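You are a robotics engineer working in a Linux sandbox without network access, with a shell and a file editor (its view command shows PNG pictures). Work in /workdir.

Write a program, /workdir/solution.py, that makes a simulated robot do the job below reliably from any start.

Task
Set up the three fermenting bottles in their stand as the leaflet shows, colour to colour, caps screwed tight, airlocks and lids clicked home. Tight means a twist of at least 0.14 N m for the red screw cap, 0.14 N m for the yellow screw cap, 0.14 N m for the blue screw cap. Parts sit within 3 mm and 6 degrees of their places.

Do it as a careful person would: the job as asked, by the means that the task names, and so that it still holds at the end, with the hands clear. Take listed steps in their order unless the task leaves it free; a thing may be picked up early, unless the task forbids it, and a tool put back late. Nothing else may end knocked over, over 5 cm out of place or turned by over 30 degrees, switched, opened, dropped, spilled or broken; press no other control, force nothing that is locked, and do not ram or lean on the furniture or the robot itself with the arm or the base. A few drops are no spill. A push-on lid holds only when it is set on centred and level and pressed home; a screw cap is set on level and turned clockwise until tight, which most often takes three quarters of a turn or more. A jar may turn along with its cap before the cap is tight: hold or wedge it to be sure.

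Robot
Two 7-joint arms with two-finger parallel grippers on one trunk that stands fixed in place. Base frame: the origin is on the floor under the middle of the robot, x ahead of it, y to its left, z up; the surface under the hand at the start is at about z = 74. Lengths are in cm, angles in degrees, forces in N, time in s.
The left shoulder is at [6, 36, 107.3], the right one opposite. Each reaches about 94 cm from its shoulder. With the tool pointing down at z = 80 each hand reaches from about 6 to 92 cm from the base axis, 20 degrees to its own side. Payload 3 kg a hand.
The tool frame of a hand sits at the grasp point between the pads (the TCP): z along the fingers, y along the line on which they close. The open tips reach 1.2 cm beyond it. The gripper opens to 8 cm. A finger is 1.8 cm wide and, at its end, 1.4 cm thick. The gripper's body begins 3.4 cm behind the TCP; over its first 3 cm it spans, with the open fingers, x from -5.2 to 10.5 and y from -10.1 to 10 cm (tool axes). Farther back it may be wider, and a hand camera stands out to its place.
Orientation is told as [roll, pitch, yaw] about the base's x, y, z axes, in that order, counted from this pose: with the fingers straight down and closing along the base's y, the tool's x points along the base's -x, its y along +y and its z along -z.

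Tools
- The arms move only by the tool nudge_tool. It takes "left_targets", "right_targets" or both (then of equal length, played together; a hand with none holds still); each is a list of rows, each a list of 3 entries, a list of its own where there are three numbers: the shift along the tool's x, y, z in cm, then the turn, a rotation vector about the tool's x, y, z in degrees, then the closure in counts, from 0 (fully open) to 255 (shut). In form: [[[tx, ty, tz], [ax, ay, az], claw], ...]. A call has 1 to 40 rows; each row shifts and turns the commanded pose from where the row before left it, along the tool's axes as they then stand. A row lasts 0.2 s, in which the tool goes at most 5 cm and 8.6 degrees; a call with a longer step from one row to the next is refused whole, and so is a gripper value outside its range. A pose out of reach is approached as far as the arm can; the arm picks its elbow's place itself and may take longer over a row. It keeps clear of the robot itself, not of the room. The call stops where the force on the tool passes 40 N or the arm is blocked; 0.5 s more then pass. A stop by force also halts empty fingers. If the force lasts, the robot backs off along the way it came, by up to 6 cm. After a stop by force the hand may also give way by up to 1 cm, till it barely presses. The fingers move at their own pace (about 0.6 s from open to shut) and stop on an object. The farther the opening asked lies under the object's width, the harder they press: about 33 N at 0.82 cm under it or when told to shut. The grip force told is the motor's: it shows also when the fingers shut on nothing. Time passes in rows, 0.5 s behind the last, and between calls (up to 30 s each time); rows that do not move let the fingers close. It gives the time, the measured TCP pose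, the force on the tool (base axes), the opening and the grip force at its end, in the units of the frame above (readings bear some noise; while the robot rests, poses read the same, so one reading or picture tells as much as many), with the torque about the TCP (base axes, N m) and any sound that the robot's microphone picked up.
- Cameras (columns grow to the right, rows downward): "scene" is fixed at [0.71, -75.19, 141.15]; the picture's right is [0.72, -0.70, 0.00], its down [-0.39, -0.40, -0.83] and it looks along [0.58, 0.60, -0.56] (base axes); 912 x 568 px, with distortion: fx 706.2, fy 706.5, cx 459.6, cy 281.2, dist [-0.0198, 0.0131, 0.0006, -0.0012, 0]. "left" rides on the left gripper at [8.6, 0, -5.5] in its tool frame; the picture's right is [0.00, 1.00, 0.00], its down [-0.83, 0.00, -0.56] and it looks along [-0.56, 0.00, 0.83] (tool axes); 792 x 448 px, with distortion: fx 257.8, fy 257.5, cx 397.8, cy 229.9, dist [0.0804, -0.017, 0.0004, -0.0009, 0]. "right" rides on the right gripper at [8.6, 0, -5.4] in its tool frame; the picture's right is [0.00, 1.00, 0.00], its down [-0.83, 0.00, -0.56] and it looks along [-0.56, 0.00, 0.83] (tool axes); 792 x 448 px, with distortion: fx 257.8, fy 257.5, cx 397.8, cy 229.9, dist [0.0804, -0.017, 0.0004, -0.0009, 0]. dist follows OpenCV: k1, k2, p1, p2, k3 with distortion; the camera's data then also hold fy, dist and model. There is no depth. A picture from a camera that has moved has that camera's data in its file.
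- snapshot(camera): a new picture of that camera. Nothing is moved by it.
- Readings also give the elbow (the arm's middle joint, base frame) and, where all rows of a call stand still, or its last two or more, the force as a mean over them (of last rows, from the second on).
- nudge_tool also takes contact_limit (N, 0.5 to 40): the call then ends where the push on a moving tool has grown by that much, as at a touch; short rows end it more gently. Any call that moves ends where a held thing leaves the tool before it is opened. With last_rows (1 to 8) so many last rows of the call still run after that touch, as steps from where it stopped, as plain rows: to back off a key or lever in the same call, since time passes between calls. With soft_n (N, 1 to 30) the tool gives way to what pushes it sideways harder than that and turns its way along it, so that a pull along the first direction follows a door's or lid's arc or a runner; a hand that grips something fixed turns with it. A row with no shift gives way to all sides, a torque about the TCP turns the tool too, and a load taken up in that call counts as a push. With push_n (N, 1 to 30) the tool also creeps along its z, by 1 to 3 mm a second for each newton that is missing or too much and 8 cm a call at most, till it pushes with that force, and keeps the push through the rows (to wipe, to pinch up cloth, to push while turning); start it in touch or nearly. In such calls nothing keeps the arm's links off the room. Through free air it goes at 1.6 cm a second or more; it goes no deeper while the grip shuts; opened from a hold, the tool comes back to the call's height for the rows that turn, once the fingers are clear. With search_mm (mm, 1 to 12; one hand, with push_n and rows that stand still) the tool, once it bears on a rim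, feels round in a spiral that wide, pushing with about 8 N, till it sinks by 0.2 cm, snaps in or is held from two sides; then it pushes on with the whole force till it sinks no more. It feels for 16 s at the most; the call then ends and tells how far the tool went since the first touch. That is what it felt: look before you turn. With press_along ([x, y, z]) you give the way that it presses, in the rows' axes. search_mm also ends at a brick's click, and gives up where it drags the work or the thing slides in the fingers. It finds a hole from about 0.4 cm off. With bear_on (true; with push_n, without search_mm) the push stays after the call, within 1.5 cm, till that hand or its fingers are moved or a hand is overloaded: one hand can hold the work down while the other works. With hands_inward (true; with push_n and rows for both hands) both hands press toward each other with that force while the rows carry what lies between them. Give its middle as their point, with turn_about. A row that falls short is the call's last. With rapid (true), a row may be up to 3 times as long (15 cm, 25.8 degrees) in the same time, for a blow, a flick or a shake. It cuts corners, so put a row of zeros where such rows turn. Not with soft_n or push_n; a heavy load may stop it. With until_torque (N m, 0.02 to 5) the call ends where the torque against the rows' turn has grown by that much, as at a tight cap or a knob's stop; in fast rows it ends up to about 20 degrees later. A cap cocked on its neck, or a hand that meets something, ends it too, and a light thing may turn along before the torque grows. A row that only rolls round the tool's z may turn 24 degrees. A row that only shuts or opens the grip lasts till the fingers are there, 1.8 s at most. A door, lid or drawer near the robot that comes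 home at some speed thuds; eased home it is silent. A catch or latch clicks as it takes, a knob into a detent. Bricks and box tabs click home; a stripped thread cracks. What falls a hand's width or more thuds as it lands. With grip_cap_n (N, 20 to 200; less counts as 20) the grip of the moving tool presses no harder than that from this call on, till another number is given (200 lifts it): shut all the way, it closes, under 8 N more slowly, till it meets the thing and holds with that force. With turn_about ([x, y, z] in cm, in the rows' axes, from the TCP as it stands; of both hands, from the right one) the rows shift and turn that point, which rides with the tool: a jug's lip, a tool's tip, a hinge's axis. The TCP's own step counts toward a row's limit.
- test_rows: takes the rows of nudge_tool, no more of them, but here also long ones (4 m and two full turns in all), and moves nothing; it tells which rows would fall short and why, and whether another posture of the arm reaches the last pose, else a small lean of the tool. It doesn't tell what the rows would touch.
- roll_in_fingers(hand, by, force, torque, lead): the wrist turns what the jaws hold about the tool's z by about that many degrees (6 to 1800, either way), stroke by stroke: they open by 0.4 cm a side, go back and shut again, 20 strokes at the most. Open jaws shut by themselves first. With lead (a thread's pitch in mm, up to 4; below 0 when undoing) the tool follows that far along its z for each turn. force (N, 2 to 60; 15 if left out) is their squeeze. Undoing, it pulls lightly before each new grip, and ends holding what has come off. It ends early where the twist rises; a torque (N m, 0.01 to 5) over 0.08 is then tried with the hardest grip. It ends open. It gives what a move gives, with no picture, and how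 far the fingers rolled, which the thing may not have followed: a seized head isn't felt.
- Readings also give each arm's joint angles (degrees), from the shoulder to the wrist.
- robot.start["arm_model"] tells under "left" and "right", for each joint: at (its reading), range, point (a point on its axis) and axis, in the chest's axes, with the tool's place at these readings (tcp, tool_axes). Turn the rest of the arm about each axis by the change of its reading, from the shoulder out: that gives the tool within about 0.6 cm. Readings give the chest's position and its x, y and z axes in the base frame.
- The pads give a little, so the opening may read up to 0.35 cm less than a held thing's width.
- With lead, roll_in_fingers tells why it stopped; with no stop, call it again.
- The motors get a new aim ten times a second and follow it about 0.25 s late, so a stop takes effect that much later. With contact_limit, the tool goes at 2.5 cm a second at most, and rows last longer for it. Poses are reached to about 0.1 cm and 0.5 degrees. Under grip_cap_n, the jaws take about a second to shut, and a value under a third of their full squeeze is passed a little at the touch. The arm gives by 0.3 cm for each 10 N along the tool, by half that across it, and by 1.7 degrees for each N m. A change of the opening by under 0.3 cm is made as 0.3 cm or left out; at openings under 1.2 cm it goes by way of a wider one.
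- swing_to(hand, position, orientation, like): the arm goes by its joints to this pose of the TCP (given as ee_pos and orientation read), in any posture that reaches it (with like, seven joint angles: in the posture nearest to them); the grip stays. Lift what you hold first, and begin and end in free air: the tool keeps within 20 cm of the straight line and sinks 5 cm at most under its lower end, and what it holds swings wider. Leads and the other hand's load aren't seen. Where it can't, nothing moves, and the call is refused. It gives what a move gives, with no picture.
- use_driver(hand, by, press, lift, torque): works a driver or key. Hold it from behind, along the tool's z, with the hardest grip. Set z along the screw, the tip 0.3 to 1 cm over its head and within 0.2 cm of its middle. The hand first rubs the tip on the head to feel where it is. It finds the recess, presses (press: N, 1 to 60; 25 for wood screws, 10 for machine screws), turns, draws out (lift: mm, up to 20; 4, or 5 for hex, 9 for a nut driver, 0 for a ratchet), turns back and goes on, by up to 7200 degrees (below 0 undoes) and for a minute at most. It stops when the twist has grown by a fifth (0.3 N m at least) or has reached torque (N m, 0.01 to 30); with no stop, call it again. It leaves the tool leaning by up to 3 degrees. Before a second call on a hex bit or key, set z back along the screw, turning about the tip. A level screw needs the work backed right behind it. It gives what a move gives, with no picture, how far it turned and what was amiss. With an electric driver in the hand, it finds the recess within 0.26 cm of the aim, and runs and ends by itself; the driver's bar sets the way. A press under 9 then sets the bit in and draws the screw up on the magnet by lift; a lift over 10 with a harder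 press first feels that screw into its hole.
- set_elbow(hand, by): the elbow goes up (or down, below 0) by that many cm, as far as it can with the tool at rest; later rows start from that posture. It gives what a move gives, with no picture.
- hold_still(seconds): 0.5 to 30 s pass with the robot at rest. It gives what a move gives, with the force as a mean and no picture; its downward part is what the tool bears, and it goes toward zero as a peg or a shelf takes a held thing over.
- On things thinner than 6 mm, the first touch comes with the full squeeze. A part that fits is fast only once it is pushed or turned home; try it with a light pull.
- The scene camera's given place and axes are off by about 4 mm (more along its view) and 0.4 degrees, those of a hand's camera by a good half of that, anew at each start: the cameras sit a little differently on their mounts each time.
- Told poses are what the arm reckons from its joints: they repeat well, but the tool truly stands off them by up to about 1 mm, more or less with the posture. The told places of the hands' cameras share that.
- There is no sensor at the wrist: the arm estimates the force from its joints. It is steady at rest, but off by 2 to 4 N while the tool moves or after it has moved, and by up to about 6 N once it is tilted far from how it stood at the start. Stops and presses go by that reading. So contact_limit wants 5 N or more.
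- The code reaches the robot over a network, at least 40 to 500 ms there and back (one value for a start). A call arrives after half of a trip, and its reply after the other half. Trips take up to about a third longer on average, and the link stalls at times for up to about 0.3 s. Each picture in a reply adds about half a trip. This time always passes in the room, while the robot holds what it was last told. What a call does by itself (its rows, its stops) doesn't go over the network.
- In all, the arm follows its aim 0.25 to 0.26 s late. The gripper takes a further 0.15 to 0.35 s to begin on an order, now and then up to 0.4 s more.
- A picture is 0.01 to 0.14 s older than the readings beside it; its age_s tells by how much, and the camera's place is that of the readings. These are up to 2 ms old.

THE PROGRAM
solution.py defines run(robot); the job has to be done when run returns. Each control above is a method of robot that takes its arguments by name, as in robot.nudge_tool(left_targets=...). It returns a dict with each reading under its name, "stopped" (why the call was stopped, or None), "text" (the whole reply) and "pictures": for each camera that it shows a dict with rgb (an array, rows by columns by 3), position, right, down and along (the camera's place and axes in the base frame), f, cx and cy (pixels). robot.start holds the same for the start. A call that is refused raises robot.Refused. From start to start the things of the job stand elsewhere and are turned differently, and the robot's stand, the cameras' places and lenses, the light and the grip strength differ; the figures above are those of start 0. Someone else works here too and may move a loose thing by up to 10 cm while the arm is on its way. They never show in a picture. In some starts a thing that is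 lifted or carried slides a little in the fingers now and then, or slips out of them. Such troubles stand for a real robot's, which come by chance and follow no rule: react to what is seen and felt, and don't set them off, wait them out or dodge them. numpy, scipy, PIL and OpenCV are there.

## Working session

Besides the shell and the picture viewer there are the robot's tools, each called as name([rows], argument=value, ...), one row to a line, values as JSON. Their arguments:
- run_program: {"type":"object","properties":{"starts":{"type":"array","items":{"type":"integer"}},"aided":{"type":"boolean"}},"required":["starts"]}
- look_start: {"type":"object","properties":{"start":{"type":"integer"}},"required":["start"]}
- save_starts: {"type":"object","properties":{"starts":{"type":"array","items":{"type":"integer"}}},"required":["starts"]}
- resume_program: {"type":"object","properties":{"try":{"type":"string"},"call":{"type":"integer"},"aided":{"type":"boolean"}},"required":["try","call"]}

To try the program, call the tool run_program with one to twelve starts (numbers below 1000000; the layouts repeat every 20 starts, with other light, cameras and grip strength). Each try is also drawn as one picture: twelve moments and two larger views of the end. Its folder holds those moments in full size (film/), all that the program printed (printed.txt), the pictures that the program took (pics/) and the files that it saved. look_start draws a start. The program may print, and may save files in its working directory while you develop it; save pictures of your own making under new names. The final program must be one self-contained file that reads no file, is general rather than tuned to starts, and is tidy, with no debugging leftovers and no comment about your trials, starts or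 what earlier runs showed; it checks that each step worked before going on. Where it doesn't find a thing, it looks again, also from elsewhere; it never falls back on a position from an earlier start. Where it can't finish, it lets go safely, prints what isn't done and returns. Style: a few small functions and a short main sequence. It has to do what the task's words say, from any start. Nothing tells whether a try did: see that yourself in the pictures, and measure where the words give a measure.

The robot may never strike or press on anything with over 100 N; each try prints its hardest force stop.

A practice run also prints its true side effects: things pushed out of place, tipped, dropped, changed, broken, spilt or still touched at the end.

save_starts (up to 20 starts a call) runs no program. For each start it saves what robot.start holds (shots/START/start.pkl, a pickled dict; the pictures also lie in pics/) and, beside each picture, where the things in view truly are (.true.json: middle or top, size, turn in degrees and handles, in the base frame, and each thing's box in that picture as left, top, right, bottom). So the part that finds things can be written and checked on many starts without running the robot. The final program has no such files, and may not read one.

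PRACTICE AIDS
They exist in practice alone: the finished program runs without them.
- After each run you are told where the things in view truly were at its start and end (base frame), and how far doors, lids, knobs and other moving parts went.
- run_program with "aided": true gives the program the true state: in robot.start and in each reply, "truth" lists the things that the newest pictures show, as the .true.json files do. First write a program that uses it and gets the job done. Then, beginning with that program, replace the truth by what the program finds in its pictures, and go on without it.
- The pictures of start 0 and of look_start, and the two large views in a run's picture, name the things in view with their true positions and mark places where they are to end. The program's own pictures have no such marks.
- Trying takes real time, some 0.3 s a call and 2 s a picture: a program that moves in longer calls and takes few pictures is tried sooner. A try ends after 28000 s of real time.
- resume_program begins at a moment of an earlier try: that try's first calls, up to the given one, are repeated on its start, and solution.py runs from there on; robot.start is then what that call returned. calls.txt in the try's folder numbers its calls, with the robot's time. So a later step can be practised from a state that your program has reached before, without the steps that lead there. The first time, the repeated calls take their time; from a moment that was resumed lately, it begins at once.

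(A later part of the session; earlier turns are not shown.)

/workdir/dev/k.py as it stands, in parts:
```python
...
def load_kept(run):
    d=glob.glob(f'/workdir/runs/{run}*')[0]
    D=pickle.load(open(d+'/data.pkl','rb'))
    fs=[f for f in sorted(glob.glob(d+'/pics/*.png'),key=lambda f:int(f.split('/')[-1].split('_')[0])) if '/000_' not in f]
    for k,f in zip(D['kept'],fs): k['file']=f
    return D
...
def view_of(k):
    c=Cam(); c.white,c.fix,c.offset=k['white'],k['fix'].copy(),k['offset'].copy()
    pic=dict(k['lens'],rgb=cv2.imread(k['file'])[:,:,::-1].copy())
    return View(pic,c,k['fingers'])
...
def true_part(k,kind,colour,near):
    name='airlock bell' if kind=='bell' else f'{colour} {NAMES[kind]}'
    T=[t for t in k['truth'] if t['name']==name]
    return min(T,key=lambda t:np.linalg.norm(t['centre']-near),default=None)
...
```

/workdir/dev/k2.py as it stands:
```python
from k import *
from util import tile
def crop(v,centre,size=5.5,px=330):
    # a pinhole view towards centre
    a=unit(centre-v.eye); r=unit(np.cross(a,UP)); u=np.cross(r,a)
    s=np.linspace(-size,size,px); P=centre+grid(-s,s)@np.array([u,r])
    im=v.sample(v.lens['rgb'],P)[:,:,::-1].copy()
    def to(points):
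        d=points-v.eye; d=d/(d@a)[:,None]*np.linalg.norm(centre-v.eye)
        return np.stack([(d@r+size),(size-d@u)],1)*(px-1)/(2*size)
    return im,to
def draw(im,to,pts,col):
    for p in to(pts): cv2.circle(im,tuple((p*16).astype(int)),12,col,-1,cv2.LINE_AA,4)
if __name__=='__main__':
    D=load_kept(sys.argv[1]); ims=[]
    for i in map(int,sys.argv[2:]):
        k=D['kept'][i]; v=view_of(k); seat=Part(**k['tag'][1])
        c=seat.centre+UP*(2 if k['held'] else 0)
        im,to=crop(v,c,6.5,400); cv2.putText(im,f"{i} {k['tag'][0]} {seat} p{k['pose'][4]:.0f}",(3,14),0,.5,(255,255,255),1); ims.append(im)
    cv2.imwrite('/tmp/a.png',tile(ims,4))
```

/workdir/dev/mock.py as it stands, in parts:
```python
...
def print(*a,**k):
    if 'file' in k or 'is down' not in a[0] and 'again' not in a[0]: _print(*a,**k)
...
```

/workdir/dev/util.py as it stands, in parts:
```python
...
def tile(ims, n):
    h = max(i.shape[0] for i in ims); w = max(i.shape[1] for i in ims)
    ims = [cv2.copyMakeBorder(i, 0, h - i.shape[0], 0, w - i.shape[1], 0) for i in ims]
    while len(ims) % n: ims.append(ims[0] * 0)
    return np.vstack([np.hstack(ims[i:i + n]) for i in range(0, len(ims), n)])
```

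```bash
cd /workdir && cat src/g_job.py dev/debug.py dev/x4.py dev/build.py dev/f.sh dev/ed.py
```

```text
# ---------------------------------------------------------------- looking round

OUTLOOKS = {"left": [(40, 34), (47, 6), (64, 10), (56, 40)],
            "right": [(43, -24), (59, -22), (64, -52), (54, -74), (40, -78), (50, -56)]}
CLOSE = (8, 6, 4, 3, 2, 2)  # pixels within which edges are sought in a close view, round by round


def rest_pose(arm):
    return np.array([32, 64 * arm.sign, 110, 0, 0, 0.0])


def travel(arm, world, goal):
    """Takes the hand to a pose, fast only where there is plenty of room."""
    if abs(goal - arm.aim).max() > 1:
        obstacles = world.obstacles()
        way = next((w for w in routes(arm, obstacles, goal)[:12] if arm.can_follow(w)), None)
        if way is None:
            arm.shunned.append(goal)
            raise Failed(f"the {arm.side} arm finds no way")
        for pose in way:
            roomy = arm.clearance(obstacles, trail([arm.aim, pose], 2.5, 12), arm.balls()).min() > 4.5
            arm.go(pose, pace=FAST if roomy and pose[2] > arm.aim[2] - 3 else SLOW)


def park(arms, world, but=None):
    """Takes the hands to their rest poses, and there unwinds a shoulder that has crept round."""
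    for arm in arms:
        if arm is not but or arm.crept > 80:
            travel(arm, world, rest_pose(arm))
        if arm.crept > 20 and apart(arm.aim, rest_pose(arm)) < 2:
            arm.swing(rest_pose(arm))


def tour(arms, aside):
    """Pictures of the whole table from high above it, taken from the rest poses and back."""
    views = []
    for arm in arms:
        arm.grip(8)
        for x, y in OUTLOOKS[arm.side]:
            arm.go(np.array([x - abs(aside), y + aside, 110, 0, 15, 0]), pace=FAST)
            views.append(arm.look())
        arm.go(rest_pose(arm), pace=FAST)
    return views


def calibrate(arm, stand, leaflet):
    """Finds the camera's fix from views round the stand; returns the stand as this arm sees it."""
    place, views = np.array([min(stand.top[0] - 2, leaflet[:, 0].min() - 10), stand.top[1], 0]), []
    outward = azimuth(place - arm.shoulder)
    poses = [np.array([*place[:2], z, 0, pitch, outward - arm.sign * yaw])
             for yaw, pitch, z in [(0, -25, 97), (-90, 0, 94), (0, 0, 94), (90, 0, 94), (180, 0, 94), (90, 25, 95)]]
    arm.go(raised(poses[0], 10), pace=FAST)
    for pose in poses:
        if arm.can_follow([pose]):
            arm.go(pose, pace=FAST)
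            views.append(arm.look())
    arm.go(raised(arm.aim, 10), rest_pose(arm), pace=FAST)
    return stand.refined(views, [1, 1, 0.05, 1e-3, 1e-3, 3] + [0.2] * 6, (14, 12, 10, *CLOSE))


def survey(arms):
    """Finds the stand, the parts and the obstacles, and brings both arms to agree on where they are."""
    for arm in arms:
        arm.go(raised(arm.aim, 110 - arm.aim[2]), rest_pose(arm), pace=FAST)
    for aside in (0, 6, -6):
        views = tour(arms, aside)
        if stand := find_stand(views):
            break
    else:
        raise Failed("the stand is not to be seen")
    leaflet, _ = backdrop(views, stand)
    seen = [calibrate(arm, stand, leaflet) for arm in arms]
    stand = Stand(np.append(np.mean([s.top[:2] for s in seen], 0), TABLE + STAND_SIZE[2]), seen[0].yaw)
    for arm, own in zip(arms, seen):
        arm.camera.offset = stand.top - own.top
        arm.aim = arm.pose
    world = World(stand, *backdrop(views, stand))
    world.find_parts(views)
    world.find_clutter(views)
    world.find_spots()
    note_world(arms, world, seen)  # DBG
    return world


def on_table(view, part):
    """A loose part as a close view shows it: much as it was, or else stood up or fallen over."""
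    def fitted(axes):
        guesses = (resting(part.kind, part.colour, painted_middle(part), axis) for axis in axes)
        rough = max((match(view, guess, 1.5) for guess in guesses), key=lambda p: p.score)
        fine = refine([view], [rough], [0.2, 0.2, 1e-3, 1e-3, 1e-3, 5 if rough.lying else 1e-3], CLOSE[2:])
        note_fit("loose", part, rough, fine)  # DBG
        return replace(fine, score=rough.score + fine.score)

    seen = fitted(heading(azimuth(part.axis) + np.arange(-30, 31, 10)) if part.lying else [UP])
    if seen.score < 1.45:
        others = [fitted([axis]) for axis in resting_axes(part.kind, fallen=True)]
        seen = max([seen, *others], key=lambda p: p.score + 0.15 * (p is seen))
    if seen.score < 1.05:
        raise Failed(f"the {part} is not where it was")
    return seen


def in_fingers(view, pose, held):
    """The held part as a view shows it; it may have slid or swung between the pads."""
    part, axes, fits = in_room(pose, held), frame(pose).T, []
    for x, z, swing in grid(*[[0, -0.4, 0.4, -0.8, 0.8]] * 2, [0, -5, 5]).reshape(-1, 3):
        about = turn(swing * axes[1])
        guess = replace(part, centre=pose[:3] + about @ (part.centre - pose[:3]) + [x, 0, z] @ axes, axis=about @ part.axis)
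        fits.append(refine([view], [guess], [0.2, 0.05, 0.2, 0.5, 2 if swing else 0.5, 0.5], (7, 5, 3, 2), axes))
    stiffness = 0.004 * max(HALF[part.kind], 3)
    return max(fits, key=lambda p: p.score - 0.1 * np.linalg.norm(p.centre - part.centre) - stiffness * angle(p.axis, part.axis))


def seat_in_view(view, world, kind, colour, hider):
    """A part's seat as a close view shows it, by the stack under it or, while that is mere glass, by the stand."""
    seat, stack, fits = world.seat(kind, colour), world.stacks[colour][:STEPS.index(kind)], []
    spread = [0.25, 0.25, 0.15] + [0.01] * 3
    for start in grid(*[[0, -0.35, 0.35]] * 2, [0]).reshape(-1, 3):
        if len(stack) > 1:
            guess = [replace(p, centre=p.centre + start) for p in stack[:4]]
            fit = refine([view], guess, spread, CLOSE, hiders=[hider, *stack[4:]])
            fits.append((fit.score, fit.centre - stack[:4][-1].centre))
        else:
            guess = replace(world.stand, top=world.stand.top + start)
            fit = guess.refined([view], spread, CLOSE, [hider, *sum(world.stacks.values(), [])])
            fits.append((fit.score, fit.top - world.stand.top))
    score, shift = max(fits, key=lambda f: f[0] - 0.2 * np.linalg.norm(f[1]))
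    log("SEAT", round(score, 2), shift)  # DBG
    if score < 0.35:
        raise Failed(f"the seat of the {seat} is not where it was")
    return replace(seat, centre=seat.centre + shift, score=score)


def height_over_seat(view, world, kind, colour, expected):
    """How far over its seat a view shows a part that has been put there."""
    seat = seat_in_view(view, world, kind, colour, world.seat(kind, colour))
    part, hiders = replace(seat, centre=seat.centre + expected * UP), world.stacks[colour] * (kind == "bell")
    fits = [refine([view], [part], [0.08, 0.08, 0.3, 1, 1, 1], reaches, hiders=hiders) for reaches in (CLOSE, CLOSE[3:])]
    fit = max(fits, key=lambda p: p.score)
    log("SITS", part, round(fit.score, 2), round(match(view, part, 0.3).score, 2), fit.centre - part.centre, err(seat))  # DBG
    if fit.score + match(view, part, 0.3).score < 1.05 or abs(fit.centre[2] - part.centre[2]) > 0.35:
        raise Failed(f"the {part} is not on its seat")
    world.centre_stack(colour, fit.centre)
    return fit.centre[2] - seat.centre[2]


# ---------------------------------------------------------------- doing

# How far over its seat a part first meets what takes it, and how far over it a light push leaves it.
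ENTRY = {"bottle": 2.0, "ring": 2.9, "cap": 1.5, "airlock": 1.8, "bell": 3.0, "lid": 1.7}
RESTS = {"bottle": 0.0, "ring": 0.0, "cap": 0.42, "airlock": 0.15, "bell": 0.3, "lid": 0.3}
CLICKS = ("airlock", "lid")
NUDGES = [(0, 0), (0, 0), (0.22, 0), (-0.22, 0), (0, 0.22), (0, -0.22), (0.45, 0), (-0.45, 0)]
TIGHT, CAP_PUSH, THREAD = 0.14, 22.0, 540.0  # N m, N, degrees


def pick(arm, world, part, grasp):
    """Takes a loose part off the table."""
    width = span(in_tool(grasp, part))
    arm.grip(width + PLAY)
    travel(arm, world, raised(grasp, HOVER))
    for _ in range(2):
        before, seen = replace(part), on_table(arm.look(), part)
        part.centre, part.axis = seen.centre, seen.axis
        swung = wrapped(azimuth(part.axis) - azimuth(before.axis)) if part.lying else 0
        if part.lying != before.lying or abs(swung) > 40:
            raise Failed(f"the {part} does not rest as it seemed to")
        grasp = grasps(part, grasp[4], [grasp[5] + swung])[0]
        arm.go(raised(grasp, HOVER - 1))
        if apart(part.centre, before.centre) < 0.6:
            break
    if arm.lower(grasp) > 0.3:
        arm.shunned.append(grasp)
        raise Failed(f"something is in the way of the {part}")
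    arm.grip(0)
    if abs(arm.read("opening") - width) > 0.4:
        raise Failed(f"the fingers missed the {part}")
    arm.held = in_tool(arm.pose, part)
    arm.held.centre[1] = 0
    world.loose.remove(part)
    note_held("picked", arm)  # DBG
    arm.go(raised(arm.aim, HOVER))


def put_aside(arms, arm, world):
    """Sets the held part down on free table."""
    pose = reachable(arm, world, ways_to_put_aside(arms, arm, world))
    if pose is None:
        raise Failed(f"there is no room for the {arm.held}")
    travel(arm, world, raised(pose, 4.5))
    if arm.lower(raised(pose, -0.3)) > 4:
        arm.shunned.append(pose)
        raise Failed(f"the {arm.held} does not get down to the table")
    world.loose.append(in_room(pose, arm.held))
    arm.release(span(arm.held) + PLAY)
    arm.go(raised(arm.aim, HOVER))


def shift(arms, world, part):
    """Moves a part from where it is hard to mount to where that is easy."""
    for _, arm, picks in ways_to_grasp(arms, world, part)[:6]:
        park(arms, world, but=arm)
        if (grasp := reachable(arm, world, picks)) is not None:
            log("SHIFT", part, part.centre, arm.side, grasp, picks[0][0])  # DBG
            pick(arm, world, part, grasp)
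            return put_aside(arms, arm, world)
    raise Failed(f"no hand gets at the {part}")


def make_room(arms, world):
    """Moves the parts that the bottles would hem in."""
    for part in [p for p in world.loose if p.kind != "bottle"]:
        later = world.ahead(part.kind)
        if cheapest(plans(arms, later, part, world.stack_for(part))) > AWKWARD:
            if cheapest(ways_to_grasp(arms, world, part)) + 1 < cheapest(ways_to_grasp(arms, later, part)):
                shift(arms, world, part)


def fetch(arms, world, seat, colour, limit):
    """Picks up the part for a seat, if it can be mounted in one go at less than that cost; returns the arm that has it."""
    options = [(*plan, part) for part in world.loose_for(seat) for plan in plans(arms, world, part, colour)]
    for cost, arm, picks, puts, part in sorted((o for o in options if o[0] < limit), key=lambda o: o[0]):
        park(arms, world, but=arm)
        if (grasp := reachable(arm, world, picks)) is not None and reachable(arm, world, puts) is not None:
            log("FETCH", part, part.centre, arm.side, grasp, round(cost, 2))  # DBG
            pick(arm, world, part, grasp)
            return arm


def aligned(arm, world, colour, yaw):
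    """The pose that brings the held part onto its seat, from one view of both."""
    note_held("hover", arm, world.seat(arm.held.kind, colour))  # DBG
    view = arm.look()
    part = in_fingers(view, arm.pose, arm.held)
    log("HELD", round(part.score, 2), in_tool(arm.pose, part).centre - arm.held.centre, round(upright_pitch(in_tool(arm.pose, part)) - upright_pitch(arm.held), 1), err(part))  # DBG
    if part.score < 0.5:
        raise Failed(f"the {part} has shifted too far in the fingers")
    arm.held = in_tool(arm.pose, part)
    return settings(arm.held, seat_in_view(view, world, part.kind, colour, part).centre, upright_pitch(arm.held), [yaw])[0]


def insert(arm, world, colour, pose):
    """Lowers the held part onto its seat; where it lands on a rim, lifts it, looks again and tries a little aside."""
    kind = arm.held.kind
    for nudge in NUDGES:
        arm.go(raised(pose, ENTRY[kind] + 2))
        pose = aligned(arm, world, colour, pose[5])
        pose[:3] += nudge @ heading(pose[5] + np.array([0, 90]))
        arm.go(raised(pose, ENTRY[kind] + 0.6))
        arm.heard = ""
        if arm.lower(raised(pose, RESTS[kind] - 0.4)) < 0.8:
            return
    raise Failed(f"the {arm.held} does not go in")


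def press_home(arm):
    """Presses down, harder and harder, until there is a click."""
    lowest = arm.pose[2] - 1.2
    while "snap" not in arm.heard:
        if arm.read("wrist_force")[2] > 31 or arm.pose[2] < lowest or arm.move(raised(arm.aim, -0.2), CREEP):
            if "snap" not in arm.heard:
                raise Failed(f"the {arm.held} did not click")


def mount(arms, world, kind, colour):
    """Fetches a part, puts it on its seat and checks that it is there."""
    seat = world.seat(kind, colour)
    if len(world.stacks[colour]) > STEPS.index(kind):
        return
    arm = fetch(arms, world, seat, colour, AWKWARD)
    if arm is None:
        shift(arms, world, world.loose_for(seat)[0])
        arm = fetch(arms, world, seat, colour, TOO_DEAR)
    pose = arm and reachable(arm, world, ways_to_seat(arm, world.obstacles(world.stacks[colour]), arm.held, seat))
    if pose is None:
        raise Failed(f"no hand gets the {seat} to its seat")
    travel(arm, world, raised(pose, ENTRY[kind] + 2))
    insert(arm, world, colour, pose)
    if kind in CLICKS:
        press_home(arm)
    note_held("in", arm, seat)  # DBG
    arm.release(span(arm.held) + ROOMY)
    arm.go(raised(arm.aim, HOVER))
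    note_held("after", arm, seat)  # DBG
    height_over_seat(arm.look(), world, kind, colour, RESTS[kind] * (kind == "cap"))
    world.stacks[colour].append(world.seat(kind, colour))


def stroke(arm, start, length):
    """Grips the cap, bears down so that its bottle stays put, and turns; returns how far, and the mean twist."""
    arm.go(start, start, pace=(1.2, 8))
    arm.grip(0)
    if abs(arm.read("opening") - WIDTH["cap"]) > 0.4:
        raise Failed("the fingers missed the cap")
    arm.press(CAP_PUSH)
    arm.press(CAP_PUSH)
    twists = []
    while not twists or len(twists) < 6 and arm.pose[2] > start[2] - 0.55:
        arm.press(CAP_PUSH, length / 6)
        twists.append(arm.read("ft_torque")[2])
        note_turn(arm, STATE["cap"])  # DBG
    if arm.pose[2] < start[2] - 1.2:
        raise Failed("the fingers slid off the cap")
    arm.release(WIDTH["cap"] + ROOMY)
    return len(twists) * length / 6, np.mean(twists)


def tighten(arms, world, colour):
    """Screws a cap down by two turns or more, until a stroke takes enough more twist than the free-running first."""
    cap = world.stacks[colour][-1]
    arm, length, start = max(((a, *longest_stroke(a, world, cap)) for a in arms), key=lambda o: o[1] + 0.5 * o[0].aim[0])
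    log("TIGHTEN", colour, arm.side, length, start); STATE["cap"] = cap  # DBG
    if length < 45:
        raise Failed(f"no hand has room to turn the {cap}")
    park(arms, world, but=arm)
    arm.grip(WIDTH["cap"] + ROOMY)
    travel(arm, world, raised(start, HOVER))
    note_held("cap", arm, cap)  # DBG
    start[:3] += seat_in_view(arm.look(), world, "cap", colour, replace(cap, centre=cap.centre + RESTS["cap"] * UP)).centre - cap.centre
    arm.go(raised(start, 3))
    if arm.lower(raised(start, RESTS["cap"])) > 0.3:
        arm.shunned.append(start)
        raise Failed(f"something is in the way of the {cap}")
    turned, twists = 0, []
    while turned < 720 or twists[-1] - twists[0] < TIGHT and turned < 1400:
        degrees, twist = stroke(arm, raised(start, 0.05 + RESTS["cap"] * max(0, 1 - turned / THREAD)), length)
        turned, twists = turned + degrees, [*twists, twist]
    arm.go(raised(arm.aim, HOVER))
    note_held("tight", arm, cap)  # DBG
    if height_over_seat(arm.look(), world, "cap", colour, 0) > 0.3:
        raise Failed(f"the {cap} is not screwed down")
    print(f"the {cap} is down, with a twist of {twists[-1] - twists[0]:.2f} N m")
    log("TWISTS", np.array(twists))  # DBG


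def empty_hands(arms, world):
    """Lifts the hands, puts down what they hold and parks them; where that fails, first goes back by the joints."""
    for by_joints in (False, False, True, True, True):
        try:
            for arm in arms:
                if arm.held is None:
                    arm.release(max(arm.read("opening") + PLAY, 3))
                arm.move(raised(arm.aim, np.clip(109 - arm.aim[2], 0, 30 if by_joints else HOVER)))
                arm.aim = arm.pose
                if by_joints:
                    arm.swing(rest_pose(arm))
                if arm.held:
                    arm.look()  # DBG
                    put_aside(arms, arm, world)
            return park(arms, world)
        except Failed as trouble:
            print(f"{trouble}; backing off")
            log("FAILED2", trouble)  # DBG
    raise Failed("the hands do not get clear")


def persist(step, arms, world, *what):
    """Tries a step until it works, looking the table over again after each failure; tells whether it did."""
    for aside in (0, 5, -5, 0, 5):
        try:
            step(arms, world, *what)
            return True
        except Failed as trouble:
            print(f"{trouble}; looking again")
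            log("FAILED", trouble)  # DBG
        empty_hands(arms, world)
        views = tour(arms, aside)
        world.follow_stand(views)
        world.find_parts(views, fallen=True)
        note_loose(world)  # DBG
    return False


def run(robot):
    robot = Spy(robot)  # DBG
    arms, undone = [Arm(robot, side) for side in ("left", "right")], {}
    try:
        world = survey(arms)
        persist(make_room, arms, world)
        for kind in STEPS:
            for colour in (c for c in COLOURS if c not in undone):
                if not persist(mount, arms, world, kind, colour) or kind == "cap" and not persist(tighten, arms, world, colour):
                    undone[colour] = kind
        empty_hands(arms, world)
    except Failed as trouble:
        print("not done:", trouble)
    finally:  # DBG
        dump()  # DBG
    for colour, kind in undone.items():
        print(f"not done: the {colour} bottle from its {kind} on")


import pickle, time
np.set_printoptions(precision=2, suppress=True, linewidth=250)
LOG = open('log.txt', 'w'); KEPT = []; STATE = dict(truth=[], tag=None, time=0)
NAMES = {'bottle': 'brew bottle', 'ring': 'neck ring', 'cap': 'screw cap', 'airlock': 'airlock', 'lid': 'vented lid'}
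def log(*a): print(*a, file=LOG, flush=True)
class Spy:
    def __init__(s, robot): s.robot = robot; s.start = robot.start; s.Refused = robot.Refused; s.n = 0
    def __getattr__(s, name):
        def call(**k):
            r = getattr(s.robot, name)(**k); s.n += 1; STATE['n'] = s.n
            if 'truth' in r: STATE['truth'] = r['truth']
            STATE['time'] = r.get('time_s', STATE['time']); return r
        return call
def true_of(part):
    name = 'airlock bell' if part.kind == 'bell' else f'{part.colour} {NAMES[part.kind]}'
    T = [t for t in STATE['truth'] if t['name'] == name]
    return min(T, key=lambda t: np.linalg.norm(t['centre'] - part.centre), default=None)
def err(part):
    t = true_of(part)
    return '?' if t is None else f"true-est {t['centre'] - part.centre} tilt {t['tilt']} yaw {t['yaw']}"
def show(arm, pose, options):
    r = arm.reply
    extra = {k: v for k, v in r.items() if not k.startswith(('left', 'right', 'chest', 'stop')) and k not in ('text', 'truth', 'pictures', 'time_s')}
    log(f"   #{STATE['n']} {r['time_s']} {arm.side[0]}", arm.pose, 'miss', (arm.pose - pose)[:3], 'F', arm.read('wrist_force'), 'w', arm.read('opening'), ''.join(k[0] for k in options), 'J', arm.read('joint angles').round().astype(int), (r['stopped'] or '')[:150], extra or '', err(in_room(arm.pose, arm.held)) if arm.held else '')
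def keep(arm, picture, fingers):
    KEPT.append(dict(lens={k: v for k, v in picture.items() if k != 'rgb'}, side=arm.side, fix=arm.camera.fix.copy(), offset=arm.camera.offset.copy(), white=arm.camera.white, fingers=fingers, pose=arm.pose, n=STATE['n'], held=arm.held and dict(vars(arm.held)), tag=STATE['tag'], truth=STATE['truth']))
    STATE['tag'] = None
    log('   picture', len(KEPT) - 1)
def note_fit(tag, part, rough, fine):
    KEPT[-1]['tag'] = (tag, dict(vars(part)))
    log('FIT', part, 'moved', fine.centre - part.centre, 'scores', round(rough.score, 2), round(fine.score, 2), 'fine-rough', fine.centre - rough.centre, 'az', azimuth(part.axis).round(), azimuth(fine.axis).round(), err(fine))
def note_held(tag, arm, seat=None):
    STATE['tag'] = (tag, seat and dict(vars(seat)))
    log(tag.upper(), arm.held or '', err(in_room(arm.pose, arm.held)) if arm.held else '', ('seat ' + err(seat)) if seat else '')
def note_turn(arm, cap, turned=0):
    c, b = true_of(cap), true_of(replace(cap, kind='bottle'))
    log('TURN', cap.colour, turned, 'z', arm.pose[2].round(2), 'F', arm.read('wrist_force'), 'tz', arm.read('ft_torque')[2], *((b['yaw'], (c['yaw'] - b['yaw']) % 360, c['centre'], c['tilt']) if c and b else ()))
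def note_loose(world):
    log('LOOSE', [(str(p), p.centre.round(1).tolist(), p.lying, round(p.score, 2)) for p in world.loose])
def note_world(arms, world, seen):
    log('WORLD', world.stand, [round(s.score, 2) for s in seen], [(a.camera.fix, a.camera.offset) for a in arms], world.leaflet.ravel(), world.wall[:, 0], len(world.loose), 'cpu', time.process_time())
    note_loose(world)
    STATE['world'] = dict(stand=(world.stand.top, world.stand.yaw), leaflet=world.leaflet, wall=world.wall, clutter=world.clutter, loose=[(p.kind, p.colour, p.centre, p.axis) for p in world.loose], cams={a.side: (a.camera.fix, a.camera.offset) for a in arms})
def dump():
    log('END', STATE['time'], 'cpu', time.process_time())
    pickle.dump(dict(kept=KEPT, world=STATE.get('world')), open('data.pkl', 'wb'))

def note_test(arm, poses, answer):
    if f"{arm.side} hand would fall short" in answer: log("   test", arm.side, poses[-1], str(answer[f"{arm.side} hand would fall short"])[:130])
# practice only: lets parts fall on purpose, to exercise the recovery
_pick = pick
RNG = np.random.default_rng(int(time.time()) % 100000); DROPPED = set()
CHANCE = dict(bottle=0.67, ring=0.15, cap=0.5, airlock=0.25, bell=0.5, lid=0.5)
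def pick(arm, world, part, grasp):
    _pick(arm, world, part, grasp)
    key = (part.kind, world.stack_for(part))
    if key not in DROPPED:
        DROPPED.add(key)
        if RNG.random() < CHANCE[part.kind]:
            up = RNG.uniform(0, 2) if RNG.random() < 0.6 else RNG.uniform(2, 12)
            way = np.append(RNG.uniform(-1, 1, 2), 0); way[0] = -abs(way[0]) * np.sign(arm.aim[0] - 55)
            arm.move(raised(arm.aim, up))
            goal = arm.aim + np.append(unit(way) * 3 + UP * 2, [0, 0, 0]); arm.held = None
            arm.claw = int(255 * (1 - min(arm.read('opening') + 1.5, 8) / 8))
            arm.move(goal, (0.8, 5)); arm.robot.hold_still(seconds=2); arm.look()
            log('DROPPED', part, 'from', round(6 + up, 1), part.centre, err(part))
            print('(practice drop)', part, round(6 + up, 1), err(part))
            raise Failed(f"the {part} slipped out of the fingers")
import sys,os
text=''.join(open('/workdir/src/'+f).read() for f in sorted(os.listdir('/workdir/src')) if f.endswith('.py'))
if 'final' in sys.argv: text=''.join(l for l in text.splitlines(True) if not l.rstrip().endswith('# DBG'))
else: text+=open('/workdir/dev/debug.py').read()
for a in sys.argv[1:]:
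    if a.endswith('.py'): text+='\n'+open(a).read()
open('/workdir/solution.py','w').write(text); compile(text,'s','exec'); print(len(text.splitlines()),'lines')
#!/bin/bash
# f.sh RUN PATTERN before after
grep -n -B${3:-12} -A${4:-2} -E "$2" /workdir/runs/$1*/log.txt | sed -E 's/ +/ /g; s/np\.[A-Za-z0-9_]+//g' | cut -c1-${5:-210}
def sub(f, old, new, count=1):
    p='/workdir/src/'+f; s=open(p).read()
    assert s.count(old)>=1, (f, old)
    assert count!=1 or s.count(old)==1, (f, old, s.count(old))
    open(p,'w').write(s.replace(old,new))
def between(f, a, b, new):
    p='/workdir/src/'+f; s=open(p).read()
    i=s.index(a); j=s.index(b,i+1) if b else len(s)
    open(p,'w').write(s[:i]+new+s[j:])
```

```bash
cd /workdir && ls runs | tail -12; cat runs/022_start102/printed.txt; dev/f.sh 022_start102 "DROPPED|FAILED|FIT |FETCH|SHIFT|LOOSE" 0 0 330 | grep -v '^--' | head -60
```

```text
021_start86
021_start87
021_start89
021_start91
021_start93
021_start95
021_start97
022_start102
022_start104
022_start108
022_start110
022_start112
(practice drop) red bottle 7.4 true-est [-0.44  0.56  0.  ] tilt 0 yaw -154.0
the red bottle slipped out of the fingers; looking again
(practice drop) blue bottle 6.7 true-est [-8.26 -4.1  -3.6 ] tilt 90 yaw 119.0
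the blue bottle slipped out of the fingers; looking again
the fingers missed the blue bottle; looking again
the fingers missed the blue bottle; looking again
the fingers missed the blue bottle; looking again
the fingers missed the blue bottle; looking again
(practice drop) yellow ring 10.0 true-est [0.85 0.9  0.  ] tilt 0 yaw 15.0
the yellow ring slipped out of the fingers; looking again
the yellow cap is down, with a twist of 0.29 N m
the red cap is down, with a twist of 0.30 N m
(practice drop) red airlock 13.9 true-est [-3.31  3.38 -0.  ] tilt 90 yaw 67.0
the red airlock slipped out of the fingers; looking again
(practice drop) yellow lid 6.7 true-est [-0.46 -0.46  0.  ] tilt 0 yaw 158.0
the yellow lid slipped out of the fingers; looking again
(practice drop) red lid 6.1 true-est [-1.08 -0.38  0.  ] tilt 0 yaw -68.0
the red lid slipped out of the fingers; looking again
the red lid slipped out of the fingers; looking again
not done: the blue bottle from its bottle on
61:LOOSE [('yellow lid', [62.6, -23.1, 75.0], , (0.95)), ('red lid', [69.2, -50.4, 75.0], , (0.96)), ('blue lid', [46.5, -19.3, 75.0], , (0.94)), ('blue ring', [53.9, 14.2, 74.5], , (0.92)), ('white bell', [64.2, 17.0, 75.6], , (0.9)), ('blue airlock', [63.0, -30.5, 75.5], , (0.9)), ('blue bottle', [67.7, 24.8, 80.3], , (0.89)),
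62:FETCH yellow bottle [84.48 31.19 80.3 ] left [ 84.48 31.19 85.3 0. -12. -50. ] 0.72
67:FIT yellow bottle moved [-0.23 -0.24 -0. ] scores 0.82 0.71 fine-rough [-0.11 0.08 -0. ] az 0.0 126.0 true-est [-0.15 -0.04 0. ] tilt 0 yaw -28.0
90:FETCH red bottle [68.18 35.92 80.3 ] left [ 68.18 35.92 85.3 0. 0. -50. ] 0.28
96:FIT red bottle moved [ 0.06 -0.18 -0. ] scores 0.88 0.77 fine-rough [ 0.04 -0.02 -0. ] az 0.0 132.0 true-est [-0.14 0.06 0. ] tilt 0 yaw -154.0
105:DROPPED red bottle from 7.4 [68.24 35.74 80.3 ] true-est [-0.44 0.56 0. ] tilt 0 yaw -154.0
106:FAILED the red bottle slipped out of the fingers
138:LOOSE [('yellow lid', [62.6, -23.1, 75.0], , (1.05)), ('blue lid', [46.5, -19.4, 75.0], , (1.04)), ('red lid', [69.2, -50.4, 75.0], , (1.06)), ('blue ring', [54.0, 14.2, 74.5], , (1.02)), ('blue airlock', [63.0, -30.6, 75.5], , (0.99)), ('blue bottle', [67.7, 24.8, 80.3], , (0.98)), ('red ring', [47.5, 22.9, 74.5], , (0.98))
139:FETCH red bottle [67.91 36.44 80.3 ] left [ 67.91 36.44 85.3 0. 0. -50. ] 0.28
144:FIT red bottle moved [ 0.03 -0.14 -0. ] scores 0.91 0.72 fine-rough [ 0.02 0.02 -0. ] az 0.0 129.0 true-est [-0.14 0. 0. ] tilt 0 yaw -154.0
167:FETCH blue bottle [67.66 24.77 80.3 ] left [ 67.66 24.77 85.3 0. 12. -60. ] 0.5
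173:FIT blue bottle moved [-0. -0.08 -0. ] scores 0.71 0.81 fine-rough [-0.01 0.08 -0. ] az 0.0 122.0 true-est [-0.16 0. 0. ] tilt 0 yaw 86.0
182:DROPPED blue bottle from 6.7 [67.66 24.7 80.3 ] true-est [-8.26 -4.1 -3.6 ] tilt 90 yaw 119.0
183:FAILED the blue bottle slipped out of the fingers
214:LOOSE [('yellow lid', [62.6, -23.1, 75.0], , (1.05)), ('red lid', [69.3, -50.4, 75.0], , (1.07)), ('blue lid', [46.5, -19.4, 75.0], , (1.04)), ('blue ring', [53.6, 13.8, 74.5], , (1.01)), ('blue airlock', [63.0, -30.6, 75.5], , (0.99)), ('white bell', [64.2, 17.0, 75.6], , (0.98)), ('red ring', [47.5, 22.9, 74.5], , (0.97)),
215:FETCH blue bottle [62.24 23.14 76.7 ] left [64.74 27.47 76.7 0. 28. 60. ] 1.84
220:FIT blue bottle moved [ 0.19 -0.78 -0. ] scores 0.91 0.48 fine-rough [-0.03 -0.11 -0. ] az 60.0 29.0 true-est [-3.03 -1.76 0. ] tilt 90 yaw 119.0
221:FIT blue bottle moved [ 0.64 -2.2 3.6 ] scores 0.0 0.19 fine-rough [ 0.07 -0.02 -0. ] az 60.0 -107.0 true-est [-3.49 -0.33 -3.6 ] tilt 90 yaw 119.0
222:FIT blue bottle moved [ 0.34 -1.69 -0. ] scores 0.74 0.23 fine-rough [ 0.03 0.05 -0. ] az 60.0 -0.0 true-est [-3.18 -0.85 0. ] tilt 90 yaw 119.0
223:FIT blue bottle moved [ 0.36 -1.05 -0. ] scores 0.86 0.31 fine-rough [ 0.01 -0.09 -0. ] az 60.0 20.0 true-est [-3.2 -1.49 0. ] tilt 90 yaw 119.0
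224:FIT blue bottle moved [ 0.01 -0.42 -0. ] scores 0.85 0.29 fine-rough [-0.02 -0.01 -0. ] az 60.0 39.0 true-est [-2.86 -2.12 0. ] tilt 90 yaw 119.0
225:FIT blue bottle moved [-0.43 -0.03 0. ] scores 0.74 0.21 fine-rough [ 0.02 -0.03 0. ] az 60.0 58.0 true-est [-2.41 -2.51 -0. ] tilt 90 yaw 119.0
226:FIT blue bottle moved [-1.14 0.09 -0. ] scores 0.7 0.15 fine-rough [ 0.06 0.03 -0. ] az 60.0 79.0 true-est [-1.7 -2.63 0. ] tilt 90 yaw 119.0
227:FIT blue bottle moved [-1.96 -0.26 -0. ] scores 0.65 0.29 fine-rough [-0.12 -0.02 -0. ] az 60.0 100.0 true-est [-0.88 -2.28 0. ] tilt 90 yaw 119.0
228:FIT blue bottle moved [-2.82 0.37 -0. ] scores 0.63 0.31 fine-rough [ 0.07 -0.08 -0. ] az 60.0 121.0 true-est [-0.03 -2.91 0. ] tilt 90 yaw 119.0
229:FIT blue bottle moved [-3.21 -0.48 -0. ] scores 0.65 0.35 fine-rough [ 0.01 -0.08 -0. ] az 60.0 138.0 true-est [ 0.37 -2.05 0. ] tilt 90 yaw 119.0
230:FIT blue bottle moved [-3.23 -1.1 -0. ] scores 0.7 0.23 fine-rough [ 0.01 0.01 -0. ] az 60.0 161.0 true-est [ 0.38 -1.44 0. ] tilt 90 yaw 119.0
231:FIT blue bottle moved [-3.32 -1.72 0. ] scores 0.74 0.24 fine-rough [0.03 0.02 0. ] az 60.0 180.0 true-est [ 0.47 -0.82 -0. ] tilt 90 yaw 119.0
232:FIT blue bottle moved [-3.08 -2.32 0. ] scores 0.86 0.31 fine-rough [ 0. -0.11 0. ] az 60.0 -160.0 true-est [ 0.24 -0.22 -0. ] tilt 90 yaw 119.0
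233:FIT blue bottle moved [-2.84 -2.75 -0. ] scores 0.85 0.33 fine-rough [-0.07 0.01 -0. ] az 60.0 -141.0 true-est [-0. 0.21 0. ] tilt 90 yaw 119.0
234:FIT blue bottle moved [-2.38 -3.12 0. ] scores 0.74 0.22 fine-rough [-0.1 0.05 0. ] az 60.0 -122.0 true-est [-0.46 0.58 -0. ] tilt 90 yaw 119.0
235:FIT blue bottle moved [-1.8 -3.51 -0. ] scores 0.7 0.18 fine-rough [ 0.04 0.03 -0. ] az 60.0 -101.0 true-est [-1.04 0.97 0. ] tilt 90 yaw 119.0
236:FIT blue bottle moved [-1.35 -3.85 -0. ] scores 0.65 0.27 fine-rough [-0.15 -0.01 -0. ] az 60.0 -79.0 true-est [-1.49 1.31 0. ] tilt 90 yaw 119.0
237:FIT blue bottle moved [-1.03 -2.79 -0. ] scores 0.63 0.2 fine-rough [ 0.02 -0.08 -0. ] az 60.0 -60.0 true-est [-1.81 0.26 0. ] tilt 90 yaw 119.0
238:FIT blue bottle moved [-0.48 -2.9 -0. ] scores 0.65 0.3 fine-rough [-0.06 -0.14 -0. ] az 60.0 -41.0 true-est [-2.37 0.36 0. ] tilt 90 yaw 119.0
239:FIT blue bottle moved [ 0.23 -2.28 -0. ] scores 0.7 0.17 fine-rough [ 0.03 0.09 -0. ] az 60.0 -20.0 true-est [-3.07 -0.26 0. ] tilt 90 yaw 119.0
242:FIT blue bottle moved [ 0.01 -0.03 0. ] scores 0.91 0.61 fine-rough [-0.14 -0.03 -0. ] az 29.0 29.0 true-est [-3.04 -1.73 0. ] tilt 90 yaw 119.0
245:FAILED the fingers missed the blue bottle
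277:LOOSE [('yellow lid', [62.6, -23.1, 75.0], , (1.04)), ('red lid', [69.2, -50.4, 75.0], , (1.06)), ('blue lid', [46.5, -19.4, 75.0], , (1.03)), ('blue bottle', [62.5, 22.4, 76.7], , (1.01)), ('blue ring', [53.6, 13.9, 74.5], , (1.01)), ('blue airlock', [63.0, -30.6, 75.5], , (1.0)), ('red ring', [47.6, 22.9, 74.5], , (0.99)),
280:FETCH blue bottle [62.54 22.35 76.7 ] left [66.9 24.8 76.7 0. 20. 29.34] 1.8
285:FIT blue bottle moved [ 0.04 0.04 -0. ] scores 0.91 0.51 fine-rough [ 0.04 0.04 -0. ] az 29.0 29.0 true-est [-3.18 -1.79 0. ] tilt 90 yaw 119.0
286:FIT blue bottle moved [-2.44 -2.42 3.6 ] scores 0.01 0.29 fine-rough [ 0.05 -0.01 0. ] az 29.0 59.0 true-est [-0.7 0.66 -3.6 ] tilt 90 yaw 119.0
287:FIT blue bottle moved [ 0.38 -0.94 0. ] scores 0.74 0.2 fine-rough [-0.01 -0.04 0. ] az 29.0 -0.0 true-est [-3.52 -0.81 -0. ] tilt 90 yaw 119.0
288:FIT blue bottle moved [ 0.32 -0.34 0. ] scores 0.85 0.28 fine-rough [ 0.04 -0.07 0. ] az 29.0 19.0 true-est [-3.46 -1.41 -0. ] tilt 90 yaw 119.0
289:FIT blue bottle moved [-0.15 0.19 -0. ] scores 0.84 0.29 fine-rough [ 0.04 -0.09 -0. ] az 29.0 38.0 true-est [-2.99 -1.95 0. ] tilt 90 yaw 119.0
290:FIT blue bottle moved [-0.49 0.65 0. ] scores 0.74 0.21 fine-rough [ 0.04 -0.03 0. ] az 29.0 60.0 true-est [-2.65 -2.4 -0. ] tilt 90 yaw 119.0
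291:FIT blue bottle moved [-1.27 0.93 0. ] scores 0.7 0.23 fine-rough [0. 0.02 0. ] az 29.0 78.0 true-est [-1.87 -2.68 -0. ] tilt 90 yaw 119.0
292:FIT blue bottle moved [-1.61 0.63 0. ] scores 0.65 0.2 fine-rough [0.15 0.03 0. ] az 29.0 99.0 true-est [-1.53 -2.39 -0. ] tilt 90 yaw 119.0
293:FIT blue bottle moved [-2.76 1.15 -0. ] scores 0.64 0.25 fine-rough [-0.09 -0.14 -0. ] az 29.0 122.0 true-est [-0.39 -2.9 0. ] tilt 90 yaw 119.0
294:FIT blue bottle moved [-3.18 0.38 -0. ] scores 0.65 0.22 fine-rough [-0.03 -0.05 -0. ] az 29.0 139.0 true-est [ 0.04 -2.13 0. ] tilt 90 yaw 119.0
295:FIT blue bottle moved [-3.2 -0.19 0. ] scores 0.7 0.26 fine-rough [-0.04 0.08 -0. ] az 29.0 158.0 true-est [ 0.06 -1.56 0. ] tilt 90 yaw 119.0
296:FIT blue bottle moved [-3.28 -0.96 0. ] scores 0.74 0.15 fine-rough [-0.01 -0.06 0. ] az 29.0 180.0 true-est [ 0.14 -0.79 -0. ] tilt 90 yaw 119.0
297:FIT blue bottle moved [-3.12 -1.57 -0. ] scores 0.85 0.25 fine-rough [ 0.04 -0.05 -0. ] az 29.0 -158.0 true-est [-0.02 -0.18 0. ] tilt 90 yaw 119.0
298:FIT blue bottle moved [-3.05 -2.03 0. ] scores 0.84 0.28 fine-rough [-0.05 0.04 0. ] az 29.0 -140.0 true-est [-0.09 0.28 -0. ] tilt 90 yaw 119.0
299:FIT blue bottle moved [-2.35 -2.46 0. ] scores 0.74 0.19 fine-rough [0.01 0.02 0. ] az 29.0 -119.0 true-est [-0.79 0.71 -0. ] tilt 90 yaw 119.0
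300:FIT blue bottle moved [-1.94 -2.67 0. ] scores 0.7 0.2 fine-rough [-0.03 0.03 0. ] az 29.0 -101.0 true-est [-1.2 0.92 -0. ] tilt 90 yaw 119.0
301:FIT blue bottle moved [-1.05 -2.99 0. ] scores 0.65 0.18 fine-rough [0.08 0. 0. ] az 29.0 -81.0 true-est [-2.09 1.24 -0. ] tilt 90 yaw 119.0
302:FIT blue bottle moved [-0.77 -1.97 0. ] scores 0.64 0.31 fine-rough [ 0.06 -0.09 -0. ] az 29.0 -59.0 true-est [-2.37 0.22 0. ] tilt 90 yaw 119.0
303:FIT blue bottle moved [-0.43 -2.04 -0. ] scores 0.65 0.23 fine-rough [-0.08 -0.12 -0. ] az 29.0 -42.0 true-est [-2.72 0.29 0. ] tilt 90 yaw 119.0
304:FIT blue bottle moved [ 0.23 -1.54 0. ] scores 0.7 0.28 fine-rough [-0.05 -0.02 0. ] az 29.0 -21.0 true-est [-3.37 -0.21 -0. ] tilt 90 yaw 119.0
```

```bash
cd /workdir && cat dev/k.py dev/k9.py dev/lib.py; cat runs/022_start110/printed.txt
```

```text
from lib import *
import glob
def load_kept(run):
    d=glob.glob(f'/workdir/runs/{run}*')[0]
    D=pickle.load(open(d+'/data.pkl','rb'))
    fs=[f for f in sorted(glob.glob(d+'/pics/*.png'),key=lambda f:int(f.split('/')[-1].split('_')[0])) if '/000_' not in f]
    for k,f in zip(D['kept'],fs): k['file']=f
    return D
class Cam: pass
def view_of(k):
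    c=Cam(); c.white,c.fix,c.offset=k['white'],k['fix'].copy(),k['offset'].copy()
    pic=dict(k['lens'],rgb=cv2.imread(k['file'])[:,:,::-1].copy())
    return View(pic,c,k['fingers'])
NAMES = {'bottle': 'brew bottle', 'ring': 'neck ring', 'cap': 'screw cap', 'airlock': 'airlock', 'lid': 'vented lid'}
def true_part(k,kind,colour,near):
    name='airlock bell' if kind=='bell' else f'{colour} {NAMES[kind]}'
    T=[t for t in k['truth'] if t['name']==name]
    return min(T,key=lambda t:np.linalg.norm(t['centre']-near),default=None)
if __name__=='__main__':
    for run in sys.argv[1:]:
        D=load_kept(run)
        print(run,[(i,k['tag'][0],(k['held'] or k['tag'][1] or {}).get('kind')) for i,k in enumerate(D['kept']) if k['tag'] and k['tag'][0] in('hover',)])
from k8 import *
from k2 import crop,draw,tile
def try_seat(v,h,p):
    try: return seat_in_view(v,h["w"],p.kind,h["colour"],p)
    except Failed: return h["seat"]
H=hover_set(sys.argv[1]); ims=[]
for a in sys.argv[2:]:
    r,i=a.split('/'); h=[h for h in H if h['run'].endswith('start'+r) and h['i']==int(i)][0]
    k=h['k']; v=view_of(k); p=in_fingers(v,k['pose'],h['held']); s=try_seat(v,h,p)
    im,to=crop(v,h['seat'].centre,6.5,460); stack=[replace(q,centre=q.centre+s.centre-h['seat'].centre) for q in h['w'].stacks[h['colour']]]
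    if stack: draw(im,to,part_edges(v,stack[:4],[p])[0],(0,255,0))
    draw(im,to,part_edges(v,[p])[0],(255,255,255))
    cv2.putText(im,f"{a} p{k['pose'][4]:.0f}",(3,14),0,.5,(255,255,255),1); ims.append(im)
cv2.imwrite('/tmp/a.png',tile(ims,4))
from data import *
import time
exec(''.join(l for f in sorted(__import__('os').listdir('/workdir/src')) if f.endswith('.py') for l in open('/workdir/src/'+f) if not l.rstrip().endswith('# DBG')))
NAMES={'bottle':'brew bottle','ring':'neck ring','cap':'screw cap','airlock':'airlock','lid':'vented lid'}
def mkviews(data,tag='survey',cams=None):
    cams=cams or {a:Camera([e for e in data if e['arm']==a][0]['pic']) for a in('left','right')}
    out=[]
    for e in data:
        if e['tag']==tag:
            b=hand_balls(8)[:10]; b[:,:3]=b[:,:3]@e['R'].T+e['p']
            out.append(View(e['pic'],cams[e['arm']],b)); out[-1].arm=e['arm']
    return out,cams
def world_of(s):
    data,truth=dataset(s); views,cams=mkviews(data); cal,_=mkviews(data,'cal',cams)
    w=World(); w.stand=find_stand(views); first=w.stand
    w.stand=replace(w.stand,top=np.append(w.stand.top[:2],77))
    sc=[]
    for i,a in enumerate(cams):
        st=w.stand.refined([v for v in cal if v.arm==a],[1,1,.3,1e-3,1e-3,3,.2,.2,.2,.2,.2,.2],(14,12,10,8,6,4,3,2,2)); sc.append(round(st.score,2))
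        if i==0: w.stand=Stand(np.append(st.top[:2],77),st.yaw)
        cams[a].offset=w.stand.top-st.top
    w.leaflet,w.wall=backdrop(views,w.stand)
    return w,views,truth,first,sc,cams
(practice drop) red bottle 7.4 true-est [-0.5   0.86  0.  ] tilt 0 yaw 63.0
the red bottle slipped out of the fingers; looking again
(practice drop) blue bottle 6.7 true-est [-6.55 -4.08 -3.6 ] tilt 90 yaw 117.0
the blue bottle slipped out of the fingers; looking again
the fingers missed the blue bottle; looking again
the fingers missed the blue bottle; looking again
the fingers missed the blue bottle; looking again
the fingers missed the blue bottle; looking again
(practice drop) yellow ring 10.0 true-est [-1.    0.03  0.  ] tilt 0 yaw -43.0
the yellow ring slipped out of the fingers; looking again
the yellow cap is down, with a twist of 0.32 N m
the red cap is down, with a twist of 0.28 N m
(practice drop) red airlock 13.9 true-est [ 1.86 -0.17 -0.  ] tilt 90 yaw 57.0
the red airlock slipped out of the fingers; looking again
(practice drop) yellow lid 6.7 true-est [-0.1  -0.85  0.  ] tilt 0 yaw 108.0
the yellow lid slipped out of the fingers; looking again
(practice drop) red lid 6.1 true-est [-0.85 -0.21  0.  ] tilt 0 yaw -178.0
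the red lid slipped out of the fingers; looking again
not done: the blue bottle from its bottle on
```

```bash
cd /workdir/dev && export OMP_NUM_THREADS=1 && cat k2.py | head -30; grep -n -E "picture|FAILED|FETCH blue bottle" ../runs/022_start102/log.txt | sed -n 30,75p | tr '\n' ' '; python - <<'E'
from k import *
for r in ('022_start102','022_start110'):
    D=load_kept(r)
    print([(i,k['tag'][0],k['tag'][1]['kind'],k['tag'][1]['axis'].round(1)) for i,k in enumerate(D['kept']) if k['tag'] and k['tag'][0]=='loose' and k['tag'][1]['kind']=='bottle'])
E
```

```text
from k import *
from util import tile
def crop(v,centre,size=5.5,px=330):
    # a pinhole view towards centre
    a=unit(centre-v.eye); r=unit(np.cross(a,UP)); u=np.cross(r,a)
    s=np.linspace(-size,size,px); P=centre+grid(-s,s)@np.array([u,r])
    im=v.sample(v.lens['rgb'],P)[:,:,::-1].copy()
    def to(points):
        d=points-v.eye; d=d/(d@a)[:,None]*np.linalg.norm(centre-v.eye)
        return np.stack([(d@r+size),(size-d@u)],1)*(px-1)/(2*size)
    return im,to
def draw(im,to,pts,col):
    for p in to(pts): cv2.circle(im,tuple((p*16).astype(int)),12,col,-1,cv2.LINE_AA,4)
if __name__=='__main__':
    D=load_kept(sys.argv[1]); ims=[]
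    for i in map(int,sys.argv[2:]):
        k=D['kept'][i]; v=view_of(k); seat=Part(**k['tag'][1])
        c=seat.centre+UP*(2 if k['held'] else 0)
        im,to=crop(v,c,6.5,400); cv2.putText(im,f"{i} {k['tag'][0]} {seat} p{k['pose'][4]:.0f}",(3,14),0,.5,(255,255,255),1); ims.append(im)
    cv2.imwrite('/tmp/a.png',tile(ims,4))
117:   picture 28 119:   picture 29 121:   picture 30 125:   picture 31 127:   picture 32 129:   picture 33 131:   picture 34 133:   picture 35 135:   picture 36 143:   picture 37 154:   picture 38 164:   picture 39 167:FETCH blue bottle [67.66 24.77 80.3 ] left [ 67.66  24.77  85.3    0.    12.   -60.  ] 0.5 172:   picture 40 181:   picture 41 183:FAILED the blue bottle slipped out of the fingers 191:   picture 42 193:   picture 43 195:   picture 44 197:   picture 45 201:   picture 46 203:   picture 47 205:   picture 48 207:   picture 49 209:   picture 50 211:   picture 51 215:FETCH blue bottle [62.24 23.14 76.7 ] left [64.74 27.47 76.7   0.   28.   60.  ] 1.84 219:   picture 52 241:   picture 53 245:FAILED the fingers missed the blue bottle 254:   picture 54 256:   picture 55 258:   picture 56 260:   picture 57 264:   picture 58 266:   picture 59 268:   picture 60 270:   picture 61 272:   picture 62 274:   picture 63 280:FETCH blue bottle [62.54 22.35 76.7 ] left [66.9  24.8  76.7   0.   20.   29.34] 1.8 284:   picture 64 308:FAILED the fingers missed the blue bottle 319:   picture 65 321:   picture 66 323:   picture 67 [(22, 'loose', 'bottle', array([0., 0., 1.])), (25, 'loose', 'bottle', array([0., 0., 1.])), (37, 'loose', 'bottle', array([0., 0., 1.])), (40, 'loose', 'bottle', array([0., 0., 1.])), (52, 'loose', 'bottle', array([0.5, 0.9, 0. ])), (53, 'loose', 'bottle', array([0.9, 0.5, 0. ])), (64, 'loose', 'bottle', array([ 0.9,  0.5, -0.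 ])), (75, 'loose', 'bottle', array([ 0.9,  0.5, -0. ])), (86, 'loose', 'bottle', array([0.9, 0.5, 0. ]))]
[(22, 'loose', 'bottle', array([0., 0., 1.])), (25, 'loose', 'bottle', array([0., 0., 1.])), (37, 'loose', 'bottle', array([0., 0., 1.])), (40, 'loose', 'bottle', array([0., 0., 1.])), (52, 'loose', 'bottle', array([0.9, 0.3, 0. ])), (63, 'loose', 'bottle', array([0.9, 0.5, 0. ])), (74, 'loose', 'bottle', array([0.9, 0.5, 0. ])), (85, 'loose', 'bottle', array([0.9, 0.5, 0. ]))]
```

```bash
cd /workdir/dev && export OMP_NUM_THREADS=1 && python - <<'E'
from k2 import *
D=load_kept('022_start102'); ims=[]
for i in (42,43,44,45,52,53,64,22):
    k=D['kept'][i]; v=view_of(k); t=true_part(k,'bottle','blue' if i!=22 else 'yellow',np.zeros(3))
    c=np.array([59.4,20.6,76.7]) if i!=22 else t['centre']
    im,to=crop(v,c,8,440); cv2.putText(im,f"{i}",(3,14),0,.5,(255,255,255),1); ims.append(im)
print(t)
cv2.imwrite('/tmp/a.png',tile(ims,4))
E
```

```text
{'name': 'yellow brew bottle', 'centre': [84.1, 30.9, 80.3], 'size': [5.4, 5.4, 12.6], 'yaw': -28.0, 'tilt': 0, 'foot_top_z': [74.0, 86.6]}
```

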